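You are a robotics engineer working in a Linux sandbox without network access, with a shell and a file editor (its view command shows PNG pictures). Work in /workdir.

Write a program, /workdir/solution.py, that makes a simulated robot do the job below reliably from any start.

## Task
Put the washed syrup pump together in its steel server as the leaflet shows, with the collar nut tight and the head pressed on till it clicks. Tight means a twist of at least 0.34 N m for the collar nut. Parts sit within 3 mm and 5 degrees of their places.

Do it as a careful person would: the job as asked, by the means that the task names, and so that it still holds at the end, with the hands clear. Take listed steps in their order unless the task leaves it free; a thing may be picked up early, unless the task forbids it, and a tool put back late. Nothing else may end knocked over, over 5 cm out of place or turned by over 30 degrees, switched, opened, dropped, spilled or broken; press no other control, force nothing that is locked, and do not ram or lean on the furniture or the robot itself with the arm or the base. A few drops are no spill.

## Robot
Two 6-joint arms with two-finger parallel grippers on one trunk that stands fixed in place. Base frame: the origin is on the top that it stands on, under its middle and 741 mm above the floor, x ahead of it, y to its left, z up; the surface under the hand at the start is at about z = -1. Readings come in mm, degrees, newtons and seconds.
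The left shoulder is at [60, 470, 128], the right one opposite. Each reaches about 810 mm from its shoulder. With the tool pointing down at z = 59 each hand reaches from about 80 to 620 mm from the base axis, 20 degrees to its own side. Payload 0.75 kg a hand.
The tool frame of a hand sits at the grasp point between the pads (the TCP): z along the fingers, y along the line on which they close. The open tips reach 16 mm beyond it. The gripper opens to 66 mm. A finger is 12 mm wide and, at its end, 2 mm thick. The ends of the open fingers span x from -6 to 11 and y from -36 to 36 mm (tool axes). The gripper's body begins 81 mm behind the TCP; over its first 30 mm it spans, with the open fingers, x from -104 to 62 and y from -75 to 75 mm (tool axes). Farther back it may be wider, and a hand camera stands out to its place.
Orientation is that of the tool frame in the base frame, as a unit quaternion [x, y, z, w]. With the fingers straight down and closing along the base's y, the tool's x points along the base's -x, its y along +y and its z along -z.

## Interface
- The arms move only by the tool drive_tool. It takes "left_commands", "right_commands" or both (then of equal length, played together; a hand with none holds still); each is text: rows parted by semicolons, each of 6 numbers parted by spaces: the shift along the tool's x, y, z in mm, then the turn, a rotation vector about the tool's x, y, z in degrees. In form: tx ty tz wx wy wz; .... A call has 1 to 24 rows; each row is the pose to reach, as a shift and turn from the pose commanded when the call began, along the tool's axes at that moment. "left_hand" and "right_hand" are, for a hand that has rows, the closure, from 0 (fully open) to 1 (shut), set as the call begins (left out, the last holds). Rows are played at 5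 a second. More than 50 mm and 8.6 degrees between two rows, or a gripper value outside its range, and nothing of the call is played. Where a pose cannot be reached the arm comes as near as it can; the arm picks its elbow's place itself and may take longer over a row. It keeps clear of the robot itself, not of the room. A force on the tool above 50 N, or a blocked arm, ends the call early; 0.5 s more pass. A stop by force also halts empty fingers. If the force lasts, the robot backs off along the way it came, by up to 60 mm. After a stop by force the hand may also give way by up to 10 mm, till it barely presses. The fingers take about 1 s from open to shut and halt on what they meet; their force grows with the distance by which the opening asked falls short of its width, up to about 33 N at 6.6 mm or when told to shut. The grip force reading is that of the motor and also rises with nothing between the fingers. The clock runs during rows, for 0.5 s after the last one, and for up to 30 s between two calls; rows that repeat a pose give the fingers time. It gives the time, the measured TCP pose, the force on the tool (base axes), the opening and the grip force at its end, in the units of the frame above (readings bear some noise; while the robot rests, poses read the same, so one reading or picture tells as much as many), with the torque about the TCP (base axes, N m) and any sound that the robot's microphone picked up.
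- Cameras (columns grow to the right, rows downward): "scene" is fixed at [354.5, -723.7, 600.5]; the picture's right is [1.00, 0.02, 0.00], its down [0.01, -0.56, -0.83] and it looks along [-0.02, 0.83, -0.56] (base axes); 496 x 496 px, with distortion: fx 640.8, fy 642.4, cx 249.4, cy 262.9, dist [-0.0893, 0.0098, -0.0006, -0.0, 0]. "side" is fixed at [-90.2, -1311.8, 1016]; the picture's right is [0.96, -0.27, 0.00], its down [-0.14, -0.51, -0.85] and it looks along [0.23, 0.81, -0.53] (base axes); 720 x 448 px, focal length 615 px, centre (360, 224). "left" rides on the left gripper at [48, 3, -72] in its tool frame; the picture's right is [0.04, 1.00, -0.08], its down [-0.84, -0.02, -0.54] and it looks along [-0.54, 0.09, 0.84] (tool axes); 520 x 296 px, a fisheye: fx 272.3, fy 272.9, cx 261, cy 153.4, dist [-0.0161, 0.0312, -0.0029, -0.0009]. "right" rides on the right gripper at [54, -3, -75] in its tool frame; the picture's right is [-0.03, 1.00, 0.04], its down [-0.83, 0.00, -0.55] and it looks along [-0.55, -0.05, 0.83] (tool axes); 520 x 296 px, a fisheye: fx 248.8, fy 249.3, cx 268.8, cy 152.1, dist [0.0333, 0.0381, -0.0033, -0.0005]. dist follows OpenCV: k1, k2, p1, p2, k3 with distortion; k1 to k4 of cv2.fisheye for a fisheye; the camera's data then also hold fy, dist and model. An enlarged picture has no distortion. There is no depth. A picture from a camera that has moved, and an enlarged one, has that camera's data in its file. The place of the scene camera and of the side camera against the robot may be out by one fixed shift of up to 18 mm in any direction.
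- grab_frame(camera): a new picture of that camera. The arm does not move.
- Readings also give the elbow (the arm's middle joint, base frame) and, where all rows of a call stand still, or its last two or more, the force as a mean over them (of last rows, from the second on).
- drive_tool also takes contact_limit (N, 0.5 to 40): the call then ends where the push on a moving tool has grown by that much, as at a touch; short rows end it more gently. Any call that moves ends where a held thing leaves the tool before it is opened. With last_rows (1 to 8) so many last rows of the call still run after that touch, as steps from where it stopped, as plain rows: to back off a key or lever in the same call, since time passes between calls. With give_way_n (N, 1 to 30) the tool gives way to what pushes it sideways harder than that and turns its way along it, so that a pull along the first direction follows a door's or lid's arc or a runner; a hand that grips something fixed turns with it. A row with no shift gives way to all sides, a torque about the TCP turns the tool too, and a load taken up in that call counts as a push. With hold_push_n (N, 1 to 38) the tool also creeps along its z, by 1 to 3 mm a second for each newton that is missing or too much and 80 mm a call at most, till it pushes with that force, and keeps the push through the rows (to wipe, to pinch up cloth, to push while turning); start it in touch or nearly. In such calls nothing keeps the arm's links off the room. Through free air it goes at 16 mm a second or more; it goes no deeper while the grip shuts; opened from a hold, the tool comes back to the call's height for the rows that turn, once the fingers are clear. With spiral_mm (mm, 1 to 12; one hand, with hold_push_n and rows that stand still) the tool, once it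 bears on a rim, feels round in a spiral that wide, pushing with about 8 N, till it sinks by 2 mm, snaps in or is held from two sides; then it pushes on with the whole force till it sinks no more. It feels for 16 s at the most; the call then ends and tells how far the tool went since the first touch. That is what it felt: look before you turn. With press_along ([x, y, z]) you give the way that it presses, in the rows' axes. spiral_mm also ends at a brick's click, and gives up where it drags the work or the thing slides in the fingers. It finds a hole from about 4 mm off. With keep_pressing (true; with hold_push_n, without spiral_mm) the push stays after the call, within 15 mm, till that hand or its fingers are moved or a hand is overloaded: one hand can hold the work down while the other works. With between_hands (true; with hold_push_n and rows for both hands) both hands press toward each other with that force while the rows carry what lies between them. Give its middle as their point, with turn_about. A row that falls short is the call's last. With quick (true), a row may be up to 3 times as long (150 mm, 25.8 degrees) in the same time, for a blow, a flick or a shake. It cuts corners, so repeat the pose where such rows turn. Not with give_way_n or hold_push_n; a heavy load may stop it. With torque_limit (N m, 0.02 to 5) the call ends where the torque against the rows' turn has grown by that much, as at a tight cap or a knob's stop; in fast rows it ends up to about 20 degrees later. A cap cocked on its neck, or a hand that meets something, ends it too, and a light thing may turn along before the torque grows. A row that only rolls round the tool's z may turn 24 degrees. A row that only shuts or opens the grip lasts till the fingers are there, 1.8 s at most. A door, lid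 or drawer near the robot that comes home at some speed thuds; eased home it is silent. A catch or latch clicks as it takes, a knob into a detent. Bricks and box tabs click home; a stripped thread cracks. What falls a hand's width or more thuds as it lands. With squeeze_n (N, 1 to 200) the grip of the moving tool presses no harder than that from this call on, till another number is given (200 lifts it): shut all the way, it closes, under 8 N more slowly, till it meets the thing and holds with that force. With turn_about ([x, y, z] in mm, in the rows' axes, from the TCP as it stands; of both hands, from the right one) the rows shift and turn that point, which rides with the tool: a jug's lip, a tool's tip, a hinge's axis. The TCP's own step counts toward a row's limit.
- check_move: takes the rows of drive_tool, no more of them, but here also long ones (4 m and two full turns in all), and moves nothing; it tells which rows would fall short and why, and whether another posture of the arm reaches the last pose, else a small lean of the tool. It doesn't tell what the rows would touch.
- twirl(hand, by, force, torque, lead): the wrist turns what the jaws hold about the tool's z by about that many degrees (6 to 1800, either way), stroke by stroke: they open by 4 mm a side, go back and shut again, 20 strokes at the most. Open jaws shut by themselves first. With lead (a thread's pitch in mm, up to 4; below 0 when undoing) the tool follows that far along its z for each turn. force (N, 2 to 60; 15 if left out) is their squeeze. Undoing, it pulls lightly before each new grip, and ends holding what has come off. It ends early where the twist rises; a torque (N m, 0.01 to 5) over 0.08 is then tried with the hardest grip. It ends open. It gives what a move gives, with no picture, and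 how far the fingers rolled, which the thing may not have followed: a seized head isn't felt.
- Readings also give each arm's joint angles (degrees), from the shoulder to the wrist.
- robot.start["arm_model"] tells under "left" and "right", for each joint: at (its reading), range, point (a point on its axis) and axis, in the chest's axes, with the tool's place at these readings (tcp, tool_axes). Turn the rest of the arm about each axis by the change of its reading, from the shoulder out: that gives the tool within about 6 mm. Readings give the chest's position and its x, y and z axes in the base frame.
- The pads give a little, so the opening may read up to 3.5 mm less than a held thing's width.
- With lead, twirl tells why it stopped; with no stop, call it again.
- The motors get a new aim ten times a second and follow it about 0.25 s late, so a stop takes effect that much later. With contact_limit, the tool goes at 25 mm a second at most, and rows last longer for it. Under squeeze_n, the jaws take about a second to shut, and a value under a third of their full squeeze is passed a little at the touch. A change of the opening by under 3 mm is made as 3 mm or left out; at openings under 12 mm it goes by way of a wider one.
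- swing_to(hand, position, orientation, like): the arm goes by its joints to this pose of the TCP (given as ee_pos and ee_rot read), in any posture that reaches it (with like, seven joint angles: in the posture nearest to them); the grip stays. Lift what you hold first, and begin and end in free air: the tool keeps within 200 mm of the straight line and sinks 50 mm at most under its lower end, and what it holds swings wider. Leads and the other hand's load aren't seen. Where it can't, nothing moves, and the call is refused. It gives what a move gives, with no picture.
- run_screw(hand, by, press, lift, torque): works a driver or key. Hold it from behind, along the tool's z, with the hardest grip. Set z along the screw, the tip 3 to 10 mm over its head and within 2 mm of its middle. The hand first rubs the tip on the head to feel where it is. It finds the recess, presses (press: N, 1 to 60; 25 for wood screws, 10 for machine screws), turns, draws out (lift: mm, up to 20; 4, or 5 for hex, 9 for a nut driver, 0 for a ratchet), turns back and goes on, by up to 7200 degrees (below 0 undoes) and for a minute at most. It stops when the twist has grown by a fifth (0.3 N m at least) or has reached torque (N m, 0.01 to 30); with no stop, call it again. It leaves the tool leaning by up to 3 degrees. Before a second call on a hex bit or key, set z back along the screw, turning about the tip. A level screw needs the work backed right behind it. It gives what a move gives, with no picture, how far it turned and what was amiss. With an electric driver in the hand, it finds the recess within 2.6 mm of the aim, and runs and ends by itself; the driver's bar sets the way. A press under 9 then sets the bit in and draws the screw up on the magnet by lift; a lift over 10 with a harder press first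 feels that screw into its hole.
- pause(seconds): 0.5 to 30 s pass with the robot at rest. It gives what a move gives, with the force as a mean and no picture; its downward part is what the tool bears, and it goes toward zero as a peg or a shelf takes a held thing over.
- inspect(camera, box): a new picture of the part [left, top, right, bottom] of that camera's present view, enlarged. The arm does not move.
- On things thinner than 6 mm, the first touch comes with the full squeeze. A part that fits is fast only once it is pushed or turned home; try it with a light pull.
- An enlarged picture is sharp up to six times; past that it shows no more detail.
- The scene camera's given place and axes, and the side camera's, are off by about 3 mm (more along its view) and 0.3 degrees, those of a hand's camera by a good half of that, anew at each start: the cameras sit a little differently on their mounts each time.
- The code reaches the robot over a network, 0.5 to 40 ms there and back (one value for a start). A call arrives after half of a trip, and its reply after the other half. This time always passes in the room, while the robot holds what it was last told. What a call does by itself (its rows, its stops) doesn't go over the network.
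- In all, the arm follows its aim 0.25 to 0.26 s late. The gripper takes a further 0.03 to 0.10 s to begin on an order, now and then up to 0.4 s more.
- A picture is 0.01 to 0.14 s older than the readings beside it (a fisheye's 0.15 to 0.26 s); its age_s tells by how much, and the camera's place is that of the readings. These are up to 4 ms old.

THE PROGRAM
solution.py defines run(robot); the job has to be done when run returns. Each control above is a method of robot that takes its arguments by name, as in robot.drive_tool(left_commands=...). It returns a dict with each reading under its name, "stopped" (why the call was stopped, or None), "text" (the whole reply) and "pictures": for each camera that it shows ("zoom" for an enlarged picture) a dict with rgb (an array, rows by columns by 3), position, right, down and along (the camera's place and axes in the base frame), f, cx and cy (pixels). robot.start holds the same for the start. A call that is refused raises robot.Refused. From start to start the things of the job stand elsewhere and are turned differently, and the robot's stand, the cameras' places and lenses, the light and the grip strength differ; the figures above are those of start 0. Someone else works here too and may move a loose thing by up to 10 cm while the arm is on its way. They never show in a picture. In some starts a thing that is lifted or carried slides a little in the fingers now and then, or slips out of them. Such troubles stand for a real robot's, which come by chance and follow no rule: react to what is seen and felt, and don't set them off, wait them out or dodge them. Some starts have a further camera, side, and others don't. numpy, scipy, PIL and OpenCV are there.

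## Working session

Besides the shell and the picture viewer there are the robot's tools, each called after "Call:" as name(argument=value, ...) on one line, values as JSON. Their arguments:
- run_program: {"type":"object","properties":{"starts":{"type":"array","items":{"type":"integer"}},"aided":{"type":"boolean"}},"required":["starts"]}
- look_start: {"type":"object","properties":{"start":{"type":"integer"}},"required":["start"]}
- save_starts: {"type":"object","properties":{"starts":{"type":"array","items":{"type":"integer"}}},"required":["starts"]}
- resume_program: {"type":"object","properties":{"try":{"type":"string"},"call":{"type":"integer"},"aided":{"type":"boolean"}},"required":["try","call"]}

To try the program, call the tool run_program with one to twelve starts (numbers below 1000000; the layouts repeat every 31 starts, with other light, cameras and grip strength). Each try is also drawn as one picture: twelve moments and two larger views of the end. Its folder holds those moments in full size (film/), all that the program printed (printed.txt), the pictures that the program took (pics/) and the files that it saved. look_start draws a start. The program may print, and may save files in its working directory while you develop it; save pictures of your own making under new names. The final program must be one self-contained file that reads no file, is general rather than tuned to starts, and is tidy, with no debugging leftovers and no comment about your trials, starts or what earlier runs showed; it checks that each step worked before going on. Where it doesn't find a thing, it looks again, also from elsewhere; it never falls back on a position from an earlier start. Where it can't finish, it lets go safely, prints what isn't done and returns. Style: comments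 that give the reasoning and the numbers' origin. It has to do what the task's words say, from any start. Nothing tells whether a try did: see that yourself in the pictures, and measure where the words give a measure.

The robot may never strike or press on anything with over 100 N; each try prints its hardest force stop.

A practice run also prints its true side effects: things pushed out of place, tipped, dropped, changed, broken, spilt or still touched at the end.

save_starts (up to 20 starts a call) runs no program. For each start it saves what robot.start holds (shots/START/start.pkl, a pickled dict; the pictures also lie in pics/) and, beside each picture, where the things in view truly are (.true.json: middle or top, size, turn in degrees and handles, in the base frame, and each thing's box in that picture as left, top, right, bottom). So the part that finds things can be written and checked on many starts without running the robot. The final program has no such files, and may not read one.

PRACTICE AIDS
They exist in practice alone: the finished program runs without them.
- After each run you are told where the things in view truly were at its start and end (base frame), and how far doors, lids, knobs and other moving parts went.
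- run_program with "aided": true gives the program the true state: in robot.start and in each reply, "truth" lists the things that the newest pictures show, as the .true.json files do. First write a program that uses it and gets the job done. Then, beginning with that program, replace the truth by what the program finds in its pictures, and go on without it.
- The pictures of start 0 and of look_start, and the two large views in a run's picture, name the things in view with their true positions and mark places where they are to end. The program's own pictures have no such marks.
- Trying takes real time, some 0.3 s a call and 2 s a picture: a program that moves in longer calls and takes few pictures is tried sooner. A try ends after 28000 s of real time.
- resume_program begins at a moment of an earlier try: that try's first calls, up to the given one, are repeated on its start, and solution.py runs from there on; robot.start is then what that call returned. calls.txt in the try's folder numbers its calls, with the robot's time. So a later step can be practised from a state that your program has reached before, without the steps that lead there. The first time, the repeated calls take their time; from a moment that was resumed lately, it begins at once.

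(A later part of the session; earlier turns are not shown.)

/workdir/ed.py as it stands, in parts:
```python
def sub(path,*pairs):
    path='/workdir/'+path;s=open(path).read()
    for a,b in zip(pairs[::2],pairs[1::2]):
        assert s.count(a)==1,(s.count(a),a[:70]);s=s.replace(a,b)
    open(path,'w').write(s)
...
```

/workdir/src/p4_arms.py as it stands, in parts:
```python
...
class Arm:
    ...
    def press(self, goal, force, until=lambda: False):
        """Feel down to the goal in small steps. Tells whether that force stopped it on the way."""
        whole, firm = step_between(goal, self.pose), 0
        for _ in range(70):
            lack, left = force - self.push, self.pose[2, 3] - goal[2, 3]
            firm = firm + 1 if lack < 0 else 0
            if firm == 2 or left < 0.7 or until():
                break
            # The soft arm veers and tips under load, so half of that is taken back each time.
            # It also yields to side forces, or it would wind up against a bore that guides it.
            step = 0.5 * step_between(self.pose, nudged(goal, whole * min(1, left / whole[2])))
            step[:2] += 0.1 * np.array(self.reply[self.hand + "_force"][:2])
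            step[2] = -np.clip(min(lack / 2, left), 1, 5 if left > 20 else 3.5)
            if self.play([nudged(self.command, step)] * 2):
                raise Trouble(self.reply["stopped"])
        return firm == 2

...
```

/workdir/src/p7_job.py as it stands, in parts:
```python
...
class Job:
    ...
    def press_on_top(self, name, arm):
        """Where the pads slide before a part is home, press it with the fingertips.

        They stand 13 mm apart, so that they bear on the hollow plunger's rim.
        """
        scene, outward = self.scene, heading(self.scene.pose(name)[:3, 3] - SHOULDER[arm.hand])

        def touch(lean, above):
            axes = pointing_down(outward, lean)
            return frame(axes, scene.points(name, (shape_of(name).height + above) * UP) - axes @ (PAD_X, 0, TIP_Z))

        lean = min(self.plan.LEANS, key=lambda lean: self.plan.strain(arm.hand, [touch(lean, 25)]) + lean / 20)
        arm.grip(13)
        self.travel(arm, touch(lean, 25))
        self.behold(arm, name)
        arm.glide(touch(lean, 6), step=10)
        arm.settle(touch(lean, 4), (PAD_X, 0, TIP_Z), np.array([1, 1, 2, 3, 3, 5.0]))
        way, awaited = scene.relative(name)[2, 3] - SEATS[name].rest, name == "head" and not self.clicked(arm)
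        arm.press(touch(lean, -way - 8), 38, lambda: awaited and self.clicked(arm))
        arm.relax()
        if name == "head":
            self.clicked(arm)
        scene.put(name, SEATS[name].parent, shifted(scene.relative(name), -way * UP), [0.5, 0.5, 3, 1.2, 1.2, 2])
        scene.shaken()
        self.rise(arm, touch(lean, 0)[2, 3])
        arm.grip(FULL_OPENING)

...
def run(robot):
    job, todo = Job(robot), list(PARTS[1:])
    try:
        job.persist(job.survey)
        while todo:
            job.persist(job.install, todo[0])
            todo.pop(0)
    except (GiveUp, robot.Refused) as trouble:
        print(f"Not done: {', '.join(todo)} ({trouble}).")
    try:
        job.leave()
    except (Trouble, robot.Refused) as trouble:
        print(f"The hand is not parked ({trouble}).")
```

```bash
cd /workdir && cat src/p6_find.py; cat devtail.py; cat full.py; cat build.py; df -h . | tail -1; du -sh runs
```

```text
# ---------------------------------------------------------------------------------------------
# Looking: finding the parts, and what else stands on the table
# ---------------------------------------------------------------------------------------------

# Each shape's colour, and points of it that show that colour however it is turned.
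LOOKS = {
    "server": ("dark", circle(30, 97, 8)), "closed": ("plain", circle(45, 100, 12)),
    "lid": ("plain", circle(45, 10, 12)), "cylinder": ("plain", np.linspace(10 * UP, 95 * UP, 8)),
    "ball": ("busy", circle(3, 6.35, 6)), "spring": ("busy", np.vstack([circle(8, 12, 5), circle(8, 32, 5)])),
    "plunger": ("plain", np.linspace(5 * UP, 95 * UP, 8)), "nut": ("dark", circle(19, 22, 8)),
    "ring": ("red", circle(11, 12, 8)), "head": ("orange", circle(14, 28, 8)),
}
# Plain parts come first: they correct the camera's place, and their pixels need no other explanation.
PLAIN_PARTS = ("server", "head", "ring", "nut", "lid", "cylinder", "plunger")
FAINT_PARTS = ("spring", "inlet ball", "outlet ball")


class View:
    """A whole picture of a camera, with its pixels sorted by colour.

    Colours count against the green table's own, which takes out the camera's cast.
    """

    def __init__(self, scene, picture, table_tone=None):
        self.scene, self.picture = scene, picture
        blurred = cv2.GaussianBlur(picture.rgb.astype(np.float32), (0, 0), 1.0)
        red, green, blue = np.log(blurred + 4).transpose(2, 0, 1)
        tones = np.dstack([red - green, blue - green, green])
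        self.table_tone = self.commonest_green(tones) if table_tone is None else table_tone
        redder, bluer, lighter = (tones - self.table_tone).transpose(2, 0, 1)
        # Grey and white things are about 0.12 redder than the table. Mirrors show by contrast alone.
        contrast = cv2.morphologyEx(green, cv2.MORPH_GRADIENT, np.ones((3, 3)))
        self.table = ((abs(redder) < 0.055) & (abs(bluer) < 0.08) & (lighter > -0.7) & (contrast < 0.09)
                      & (blurred.min(axis=2) < 240))
        plain = ~self.table & (abs(redder - 0.1) < 0.22) & (abs(bluer - 0.05) < 0.3)
        self.colours = {"plain": plain, "dark": plain & (lighter < -0.2), "pale": plain & (lighter > -0.3),
                        "busy": plain & (contrast > 0.06), "red": (redder > 0.35) & (bluer > -0.3),
                        "orange": (redder > 0.18) & (bluer < -0.1)}

    def commonest_green(self, tones):
        points = table_grid((100, -400), (450, 400), 8, self.scene.table).reshape(-1, 3)
        pixels = self.pixels(points[~self.scene.hidden(self.picture, points)])
        tones = self.picture.lookup(tones, pixels[self.picture.holds(pixels)])
        return np.median(tones[tones[:, 0] <= np.percentile(tones[:, 0], 60)], axis=0)

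    def pixels(self, points):
        return self.picture.project(apply(inverse(self.scene.eye(self.picture)), points))

    def shows(self, mask, points):
        pixels = self.pixels(points)
        return self.picture.holds(pixels, 1) & self.picture.lookup(mask, pixels)

    def likely_spots(self, name, kind):
        """Spots on the table where the colours suit a part, and how well."""
        scene, shape, (colour, body) = self.scene, SHAPES[kind], LOOKS[kind]
        mask, body = self.colours[colour], scene.scale * body
        spots = table_grid((50, -640), (700, 640), np.clip(shape.radius / 8, 1.5, 4), scene.table).reshape(-1, 3)
        spots = spots[self.shows(mask, spots + body[0]) | self.shows(mask, spots + body[len(body) // 2])]
        inside = self.shows(mask, spots[:, None] + body).mean(axis=1)
        # A real part has table round its foot; one printed on a leaflet has not.
        around = self.shows(self.table, spots[:, None] + circle(shape.girth + 8, 0, 16)).mean(axis=1)
        keep = (inside > 0.6) & (around > 0.15)
        keep[keep] = ~scene.hidden(self.picture, spots[keep] + body.mean(axis=0), scene.stack(name))
        for other, parent in scene.parent.items():
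            if parent == "table" and other != name:
                keep &= norm(spots - scene.pose(other)[:3, 3], axis=1) > 0.9 * (shape.girth + shape_of(other).girth)
        return spots[keep], (inside + around)[keep] / 2

    def outline_scores(self, shape, spots, yaw):
        """For a part at each of some nearby spots, how much of its outline lies on edges."""
        eye, axes, middle = self.scene.eye(self.picture), rot_z(yaw), spots.mean(axis=0)
        points, tangents, _ = shape.edges((eye[:3, 3] - middle) @ axes / self.scene.scale)
        every = slice(None, None, len(points) // 60 + 1)
        points, tangents = self.scene.scale * points[every] @ axes.T, tangents[every] @ axes.T
        normals = self.picture.normals(apply(inverse(eye), middle + points), tangents @ eye[:3, :3])
        pixels = self.picture.project(apply(inverse(eye), spots[:, None] + points))
        return (self.picture.holds(pixels)
                * np.exp(-0.5 * (self.picture.edge_distance(pixels, normals) / 1.5) ** 2)).mean(axis=1)

    def sightings(self, name):
        """Where a part seems to stand: (score, pose), the likeliest first."""
        kind = "closed" if len(self.scene.stack(name)) > 1 else name.split()[-1]
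        shape, (spots, merit), found = SHAPES[kind], self.likely_spots(name, kind), []
        yaws = np.arange(0, shape.period, 5) if shape.period and name in PLAIN_PARTS else [0]
        tiles = np.floor(spots[:, :2] / 60) @ (1, 100)   # within a tile the same edges show
        for tile, yaw in itertools.product(np.unique(tiles), yaws):
            near = spots[tiles == tile]
            scores = 0.4 * merit[tiles == tile] + 0.6 * self.outline_scores(shape, near, yaw)
            found += [(scores[k], yaw, *near[k]) for k in np.argsort(-scores)[:40] if scores[k] > 0.55]
        best = []
        for score, yaw, *place in sorted(found, reverse=True):
            if len(best) < 4 and all(norm(pose[:3, 3] - place) > 2 * shape.girth for _, pose in best):
                best.append((score, frame(rot_z(yaw), place)))
        return best


def widened(cells, steps):
    """A mask grown by that many cells, or shrunk if they are below zero."""
    if steps < 0:
        return ~widened(~cells, -steps)
    return cv2.distanceTransform(np.uint8(~cells), cv2.DIST_L2, 5) <= steps


class Relief:
    """The height of all that stands on the table besides the pump's parts."""

    CELL, LOW, HIGH = 5.0, (0, -760), (860, 760)
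    SMALL, TALL = 110, 295   # no other thing, and no leaflet, is higher
    SLANT = 17.0             # a leaflet's face leans back by this much

    def __init__(self, scene, views):
        self.grid = grid = table_grid(self.LOW, self.HIGH, self.CELL, scene.table)
        bare = np.any([view.shows(view.table, grid) for view in views], axis=0)
        covered, pale = np.zeros_like(bare), np.zeros(bare.shape)
        for view in views:
            explained = widened(scene.hidden(view.picture, grid.reshape(-1, 3)).reshape(bare.shape), 2.5)
            covered |= view.shows(~view.table, grid) & ~explained & ~bare
            # Glare makes a coloured thing pale in a view or two, so pale takes 2 in 5 views.
            pale += ~explained * (0.6 * view.shows(view.colours["pale"], grid) - 0.4 * view.shows(~view.colours["pale"], grid))
        covered &= widened(widened(covered, -1), 1.5)   # specks are deep shadow
        # A thing is no higher than the lowest line of sight that passes over it to the table.
        levels = np.arange(self.CELL, self.SMALL + 1, self.CELL)
        clear = np.any([view.shows(view.table, grid[covered][:, None] + levels[:, None] * UP) for view in views], axis=0)
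        clear[:, -1] = True
        self.heights = np.zeros(bare.shape)
        self.heights[covered] = levels[clear.argmax(axis=1)]
        # Only a leaflet covers a pale patch 150 mm wide. Its corners lie 21 cells from that core.
        core = widened(widened(widened((pale > 0) & ~bare, 4), -4) & ~bare, -15) & (grid[..., 0] > 350)
        self.raise_leaflets(widened(core, 24) & widened(widened(~bare, -1.5), 2.5) & ~bare, bare)
        self.clear(scene)

    def raise_leaflets(self, cells, bare):
        """They stand upright all round, but slant back from a straight side of over 300 mm."""
        points, border = self.grid[cells], self.grid[cells & np.roll(bare, 1, axis=0)]
        heights = np.full(len(points), float(self.TALL))
        for _ in range(3):
            sides = []
            for yaw in np.arange(-70, 70, 0.5):
                depths = border @ rot_z(yaw)[:, 0]
                on_line = abs(depths[:, None] - depths) < self.CELL
                sides += [(row.sum(), yaw, row) for row in on_line[np.argsort(on_line.sum(axis=1))[-1:]]]
            if not sides:
                break
            _, yaw, on_line = max(sides, key=lambda side: side[0])
            side, local = border[on_line] @ rot_z(yaw), points @ rot_z(yaw)
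            border = border[~on_line]
            if len(np.unique(side[:, 1] // 10)) > 30:
                depths = local[:, 0] - side[:, 0].mean() + self.CELL
                behind = (depths > -self.CELL) & (abs(local[:, 1, None] - side[:, 1]).min(axis=1) < 30)
                heights[behind] = np.clip(depths[behind] / np.tan(np.radians(self.SLANT)), 10, heights[behind])
        self.heights[cells] = heights

    def clear(self, scene):
        """Leave out the parts that are known by now, and work out the distances."""
        for name, parent in scene.parent.items():
            if parent == "table":
                local = apply(inverse(scene.pose(name)), self.grid.reshape(-1, 3)) / scene.scale
                gaps = np.min([shape_of(name).distance(local + z * UP) for z in (8, 20)], axis=0)
                self.heights[gaps.reshape(self.heights.shape) < 9] = 0
        solid = self.heights[..., None] > np.arange(0, self.TALL + 70, self.CELL)
        self.field = self.CELL * np.where(solid, 0.5 - distance_transform_edt(solid),
                                          distance_transform_edt(~solid) - 0.5).astype(np.float32)

    def distance(self, points):
        return map_coordinates(self.field, ((points - self.grid[0, 0]) / self.CELL).T, order=1, mode="nearest")


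class Eyes:
    """Takes the pictures and feeds them to the filter."""

    def __init__(self, robot, scene):
        self.robot, self.scene, self.table_tones = robot, scene, {}
        self.lenses = {camera: Picture(camera, data) for camera, data in robot.start["pictures"].items()}
        for hand in HANDS:
            scene.see(self.lenses[hand], hand)   # the fingers tell how the camera sits on its bracket

    def view(self, camera):
        data = self.robot.grab_frame(camera=camera)["pictures"][camera]
        view = View(self.scene, Picture(camera, data, self.scene.q.get(camera)), self.table_tones.get(camera))
        self.table_tones[camera] = view.table_tone
        return view

    def zoom(self, camera, points, margin=8):
        """An enlarged picture that holds these points, or None if the camera does not see them."""
        lens = self.lenses[camera]
        pixels = lens.project(apply(inverse(self.scene.eye(lens)), points))
        pixels = pixels[lens.holds(pixels, -25)]
        if not len(pixels):
            return None
        middle = (pixels.min(axis=0) + pixels.max(axis=0)) / 2
        half = max(np.ptp(pixels, axis=0).max() / 2 + margin, lens.size[0] / 12)   # sharp up to six times
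        low, high = np.maximum(middle - half, 0), np.minimum(middle + half, lens.size)
        reply = self.robot.inspect(camera=camera, box=[int(v) for v in (*low, *high)])
        return Picture(camera, reply["pictures"]["zoom"])

    def skin(self, *names):
        return np.vstack([self.scene.points(name, shape_of(name).skin) for name in names])

    def top_seen(self, hand, pose, name):
        """How many edge samples of a part's top the hand's camera would see from a pose."""
        scene, lens, now = self.scene, self.lenses[hand], self.scene.q[hand]
        scene.q[hand] = scene.joints_at(hand, pose)
        points = apply(scene.eye(lens), scene.samples(lens, name, scene.state)[1])
        scene.q[hand] = now
        return np.sum(points[:, 2] > self.skin(name)[:, 2].max() - 5)

    def doubt_grip(self, name, times=1.0):
        """A held part may slide between the pads and turn about their axis."""
        middle = grasp_of(name).height * self.scene.scale * UP
        self.scene.loosen(name, times * np.array([1.0, 0.1, 1.0, 0.7, 2.0, 1.0]), middle)

    def insist(self, picture, name):
        """Fit a part. If it is not quite where expected, allow for a knock or a slide."""
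        scene, before = self.scene, self.scene.snapshot()
        fit = scene.see(picture, name)
        if fit.sure or fit.samples < 50:
            return fit
        first = scene.snapshot()
        scene.revert(before)
        if scene.parent[name] in HANDS:
            self.doubt_grip(name, 4)
        elif scene.parent[name] == "table":
            scene.loosen(name, [6, 6, 0, 0, 0, 10 if name in PLAIN_PARTS else 90])
        else:
            scene.loosen(name, [1, 1, 5, 2, 2, 5])
            scene.shaken(4)
        scene.doubt_arm(picture.camera, 3)
        second = scene.see(picture, name)
        if second.sure:
            return second
        scene.revert(first)
        return fit

    def see_all(self, picture, named=()):
        """Fit the named parts and the plain ones that show as well, those with most edges first."""
        scene = self.scene
        counts = {name: len(scene.samples(picture, name, scene.state)[1])
                  for name in scene.parent if name in PLAIN_PARTS or name in named}
        return {name: self.insist(picture, name) if name in named else scene.see(picture, name, surprise=3.5)
                for name in sorted(counts, key=lambda name: (name in FAINT_PARTS, -counts[name]))
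                if counts[name] >= 40 or name in named}

    def look(self, camera, *names, points=None, margin=10):
        """Fit parts in an enlarged picture of them, or of these points."""
        picture = self.zoom(camera, self.skin(*names) if points is None else points, margin)
        return dict.fromkeys(names, Fit()) if picture is None else self.see_all(picture, names)

    def server_stays(self, fits):
        """Whether these fits leave the server where the map has it. All the parts in it have a say."""
        fits = [fits[name] for name in self.scene.stack("server") if name in fits and name in PLAIN_PARTS]
        samples = sum(fit.samples for fit in fits)
        return samples < 60 or sum(fit.share * fit.samples for fit in fits) > 0.42 * samples

    def stands_in(self, picture, name):
        """Whether a part surely shows. Of the server, the parts in it count too."""
        scene = self.scene
        if name in PLAIN_PARTS:
            return any(scene.see(picture, part).sure for part in scene.stack(name) if part in PLAIN_PARTS)
        # A bolt's head looks like a ball, but has no table close round it.
        view = View(scene, picture, self.table_tones[picture.camera])
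        return (scene.see(picture, name).sure
                and view.shows(view.table, scene.points(name, circle(shape_of(name).girth + 4, 6))).mean() > 0.2)

    def confirm(self, view, name, pose, anew):
        """Check a sighting in an enlarged picture, and keep it if it holds."""
        scene, picture, before = self.scene, view.picture, self.scene.snapshot()
        pixel = view.pixels(pose[:3, 3] + scene.scale * shape_of(name).height / 2 * UP)
        twins = [other for other in FAINT_PARTS if other != name and shape_of(other) is shape_of(name)]
        if any(scene.parent.get(twin) == "table" and scene.sighted(picture, twin, pixel).surprise < 3 for twin in twins):
            return False
        if anew:
            yaw = heading(pose[:, 0])
            if name == "server" and name in scene.parent:   # keep its sides as they were counted
                yaw = heading(scene.pose(name)[:, 0]) + wrap(yaw - heading(scene.pose(name)[:, 0]), 90)
            scene.put(name, "table", frame(rot_z(yaw), (*pose[:2, 3], 0)), [150, 150, 0, 0, 0, 5 if name in PLAIN_PARTS else 90])
        guess = scene.sighted(picture, name, pixel)
        if guess.surprise < 4:
            scene.state, scene.spread = guess.state, guess.spread
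            enlarged = self.zoom(picture.camera, self.skin(name))
            if enlarged is not None and self.stands_in(enlarged, name):
                return True
        scene.revert(before)
        return False

    def search(self, view, missing):
        """Look for the missing parts, and strike those found off the list. The others correct the map."""
        scene = self.scene
        for name in (*PLAIN_PARTS, *FAINT_PARTS):
            if name in missing:
                if any(self.confirm(view, name, pose, True) for _, pose in view.sightings(name)):
                    missing.remove(name)
            elif name in PLAIN_PARTS and scene.parent.get(name) == "table":
                if not view.picture.holds(scene.middle_in(view.picture, name)[0]):
                    continue
                if scene.doubt_in(view.picture, name) < 4:
                    scene.see(view.picture, name)
                else:
                    any(self.confirm(view, name, pose, False) for _, pose in view.sightings(name))
# ---- dev only ----
import pickle, sys, time, os
sys.path.insert(0, '/workdir')
np.set_printoptions(precision=2, suppress=True, linewidth=200)
def dlog(*a):
    with open('dev.txt','a') as f: print(*a,file=f)
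class Logged:
    def __init__(s, robot):
        s.robot, s.start, s.Refused, s.n = robot, robot.start, robot.Refused, 0
        s.f = open('log.pkl', 'wb'); s.last = robot.start; s.put('start', {}, robot.start)
    def put(s, name, kw, r):
        r = dict(r)
        if r.get('pictures'):
            r['pictures'] = {k: dict(p, rgb=cv2.imencode('.png', np.asarray(p['rgb']))[1]) for k, p in r['pictures'].items()}
        pickle.dump((name, kw, r), s.f); s.f.flush()
    def __getattr__(s, name):
        def call(**kw):
            s.n += 1
            try: r = getattr(s.robot, name)(**kw)
            except s.Refused as e:
                s.put(name, kw, {'refused': str(e)}); raise
            s.put(name, kw, r); s.last = r
            if r.get('heard') or r.get('stopped'): dlog(f'#{s.n} heard',r.get('heard'),'stopped',(r.get('stopped') or '')[:110])
            return r
        return call
NAME={'syrup server':'server','server lid':'lid','pump cylinder':'cylinder','pump spring':'spring','pump plunger':'plunger','collar nut':'nut','portion ring':'ring','pump head':'head'}
def tr(robot,name):
    k={v:k for k,v in NAME.items()}.get(name,'valve ball')
    return [(t['centre'],t['yaw'],t['tilt'],t['foot_top_z']) for t in robot.last.get('truth',[]) if t['name']==k]
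def terr(robot,name,pose):
    return min([norm((np.array(c)+(rot_z(y)@[0,24,0] if name=='head' else 0)-pose[:3,3])[:2]) for c,y,_,_ in tr(robot,name)],default=999)
def overlay(scene,picture,r,n):
    im=picture.rgb.copy()
    for k in r:
        o,P,N,c=scene.samples(picture,k,scene.state if r[k] or r[k].state is None else r[k].state)
        if not len(P): continue
        u=picture.project(P);d,f=picture.nearest_edge(u,N,2.0)
        for a,ok in zip(u,f&(abs(d)<1.3)): cv2.circle(im,tuple(int(v) for v in np.round(a*8)),7,((0,255,0) if r[k] else (255,255,0)) if ok else (255,0,255),-1,cv2.LINE_AA,3)
    cv2.imwrite(f'v{n:04d}.jpg',im[...,::-1],[1,92])
LAST={}
_see=Scene.see
def see(self,picture,name,**k):
    f=_see(self,picture,name,**k);LAST.update(fit=f,picture=picture);return f
Scene.see=see
_see_all=Eyes.see_all
def see_all(self,picture,named=()):
    r=_see_all(self,picture,named);n=self.robot.n
    dlog(f'  #{n}',picture.camera[0],' '.join(f"{k[:3]}:{100*f.share:.0f}/{f.samples}/{f.surprise:.1f}{'' if f else '!'}" for k,f in r.items() if f.samples or k in named))
    overlay(self.scene,picture,r,n);return r
Eyes.see_all=see_all
_confirm=Eyes.confirm
def confirm(self,view,name,pose,anew):
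    LAST.clear();e=terr(self.robot,name,pose);r=_confirm(self,view,name,pose,anew);f=LAST.get('fit',Fit())
    sc=[a for a,p in view.cache if p is pose]
    dlog(f'  #{self.robot.n} confirm',view.picture.camera,name.replace(' ','_'),int(anew),f'score {sc[0]:.2f} err {e:.0f} share {f.share:.2f} n {f.samples} sur {f.surprise:.1f}',r)
    if LAST and r: overlay(self.scene,LAST['picture'],{name:f},self.robot.n)
    return r
Eyes.confirm=confirm
_sightings=View.sightings
def sightings(self,name):
    self.cache=_sightings(self,name);return self.cache
View.sightings=sightings
class _P(pickle.Pickler):
    def persistent_id(s,o):
        if isinstance(o,Logged): return 'robot'
        if isinstance(o,type) and globals().get(o.__name__) is o and o.__module__==Job.__module__: return o.__name__
def save(job,tag):
    """checkpoint for resume_program"""
    import gzip
    with gzip.open(f'ck_{tag}.pkl','wb',1) as f: _P(f).dump(job)
    dlog('CK',tag,'call',ROBOT[0].n)
def restore(robot,path):
    import glob,gzip
    R=robot and Logged(robot)
    class U(pickle.Unpickler):
        def persistent_load(s,k): return R if k=='robot' else globals()[k]
    job=U(gzip.open(glob.glob('/workdir/runs/'+path)[0])).load()
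    if R:
        for a in job.arms.values(): a.reply=robot.start
    return job
def relief_picture(job,path='relief.png'):
    r=job.plan.clutter;im=cv2.applyColorMap(np.uint8(np.sqrt(r.heights/300)*255),cv2.COLORMAP_TURBO);im=cv2.resize(im,None,fx=2.5,fy=2.5,interpolation=0)
    for n in job.scene.parent:
        for p in (job.eyes.skin(n)-r.grid[0,0]+2.5)/2: im[int(p[0]),int(p[1])]=255
    cv2.imwrite(path,im[::-1,::-1])
def _trace(cls,name,show=lambda s,a,r:''):
    f=getattr(cls,name)
    def g(self,*a,**k):
        t=time.process_time()
        try: r=f(self,*a,**k)
        except Trouble as e: dlog(f'#{ROBOT[0].n}',name,'raised',repr(e)[:120]);raise
        dlog(f'#{ROBOT[0].n}',name,*[x for x in a if isinstance(x,str)],show(self,a,r),f'cpu{time.process_time()-t:.0f}' if time.process_time()-t>8 else '');return r
    setattr(cls,name,g)
ROBOT=[None]
_li=Logged.__init__
def li(s,robot): _li(s,robot);ROBOT[0]=s
Logged.__init__=li
def _rel(job,n):
    p=inverse(job.scene.pose('server'))@job.scene.pose(n)
    return f"z {job.scene.relative(n)[2,3]:.1f} off {p[:2,3]} tilt {tilt_of(p):.1f} yaw {wrap(heading(p[:,0]),90):.1f}"
def _off(job,n):
    d=job.scene.points(n,SEATS[n].lip*UP)-job.plan.entry_place(n,SEATS[n].lip)
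    return rot_z(job.arm.yaw).T@d
_trace(Planner,'server_shift',lambda s,a,r:r)
for _n in('direct','relay','spot_for','stroke'): _trace(Planner,_n,lambda s,a,r:r and [np.round(x).tolist() if not isinstance(x,str) else x for x in r])
_trace(Arm,'press',lambda s,a,r:f"firm {r} miss {s.miss(a[0],(0,0,0))} F {s.reply[s.hand+'_force']}")
_trace(Job,'take',lambda s,a,r:f"open {s.arm.opening} lean/twist {np.round(s.lean_and_twist(a[0]),1)} mid {apply(s.scene.relative(a[0]),grasp_of(a[0]).height*s.scene.scale*UP)}")
_trace(Job,'check_mouth',lambda s,a,r:f"off {_off(s,a[1])} tilt {tilt_of(s.scene.pose(a[1])):.1f} lean {s.lean_and_twist(a[1])[0]:.1f} mid {apply(s.scene.relative(a[1]),grasp_of(a[1]).height*s.scene.scale*UP)}")
_trace(Job,'regrip_nut',lambda s,a,r:_rel(s,'nut')+f" server {heading(s.scene.pose('server')[:,0]):.1f} open {s.arm.opening}")
_trace(Job,'check_seat',lambda s,a,r:_rel(s,a[0])+f" seated {s.seated(a[0])} TRUE {tr(ROBOT[0],a[0])}")
_trace(Job,'twist_home',lambda s,a,r:f"M {s.arm.reply[s.arm.hand+'_moment']}")
for _n in('make_room','drag_server','set_down','find','enter','press_on_top','fetch','seat','overview'): _trace(Job,_n,lambda s,a,r:'' if r is None else r)
_trace(Job,'measure',lambda s,a,r:f'{r} '+_rel(s,a[0]))
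_recover=Job.recover
def recover(self,trouble):
    name=self.scene.held_by(self.arm.hand)
    print(f'#{ROBOT[0].n}',name,'TROUBLE',str(trouble)[:90]);dlog('TROUBLE',name,trouble);_recover(self,trouble)
Job.recover=recover
_persist=Job.persist
def persist(self,step,name=None):
    if name is None: return _persist(self,step)
    save(self,name.replace(' ',''))
    if name=='lid': relief_picture(self);print('missing',[n for n in PARTS if n not in self.scene.parent]) if len(self.scene.parent)<10 else 0
    _persist(self,step,name)
    if name=='head': print('DONE calls',ROBOT[0].n,'cpu',round(time.process_time()),_rel(self,'head'))
Job.persist=persist
def go_on(robot,path,name,last='head'):
    job=restore(robot,f"{path}/ck_{name.replace(' ','')}.pkl")
    for n in PARTS[PARTS.index(name):PARTS.index(last)+1]: job.persist(job.install,n)
    job.leave()
_run=run
def run(robot): _run(Logged(robot))
import glob,sys
def core(): return ''.join(open(f).read() for f in sorted(glob.glob('/workdir/src/p*.py')))
open('/workdir/core.py','w').write(core())
if len(sys.argv)>1:
    tail='' if sys.argv[1]=='final' else '\n\n'+open('/workdir/devtail.py').read()+'\n'+open(sys.argv[1]).read()
    open('/workdir/solution.py','w').write(core()+tail)
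/dev/vda        252G  8.3G   73G  11% /
6.7G	runs
```

```bash
cd /workdir && cat ed.py && python3 - <<'E'
from ed import *
sub('src/p4_arms.py','''            firm = firm + 1 if lack < 0 else 0
            if firm == 2 or left < 0.7 or until():''','''            # Friction can fake a light push in one reading, but not one near the robot's 50 N stop.
            firm = 2 if self.push > 39 else firm + 1 if lack < 0 else 0
            if firm == 2 or left < 0.7 or until():''')
sub('src/p7_job.py','arm.press(touch(lean, -way - 8), 38,','arm.press(touch(lean, -way - 8), 36,')
E
ls runs | tail -30
```

```text
def sub(path,*pairs):
    path='/workdir/'+path;s=open(path).read()
    for a,b in zip(pairs[::2],pairs[1::2]):
        assert s.count(a)==1,(s.count(a),a[:70]);s=s.replace(a,b)
    open(path,'w').write(s)
def swap(path,first,last,new):
    """replace from the start of `first` up to (not including) `last`"""
    path='/workdir/'+path;s=open(path).read();assert s.count(first)==1,(s.count(first),first)
    i=s.index(first);j=s.index(last,i+len(first)) if last else len(s);open(path,'w').write(s[:i]+new+s[j:])
016_start0
017_start0
018_start0
019_start0
032_start32
032_start33
032_start35
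032_start37
032_start38
032_start44
032_start47
032_start50
033_start32
033_start33
033_start37
033_start38
033_start39
033_start40
033_start41
033_start44
034_start37
034_start41
034_start42
034_start43
034_start45
034_start46
034_start48
034_start49
035_start37
036_start37
```

```bash
cd /workdir && python3 - <<'E'
from ed import *
sub('src/p7_job.py','''    except (GiveUp, robot.Refused) as trouble:
        print(f"Not done''','''    except Exception as trouble:   # whatever ends the job, the hand still has to let go
        print(f"Not done''')
E
rm -rf runs/032_* runs/035_* runs/036_* ; python3 build.py full.py && timeout 500 python3 mock.py 034_start42 | tail -5; nproc
```

```text
DONE calls 526 cpu 42 z 88.0 off [0. 0.] tilt 0.0 yaw 0.0
034_start42 bad 0 t 41 relays ['lid'] ['right [0, 136.0, -44.0]']
2
```

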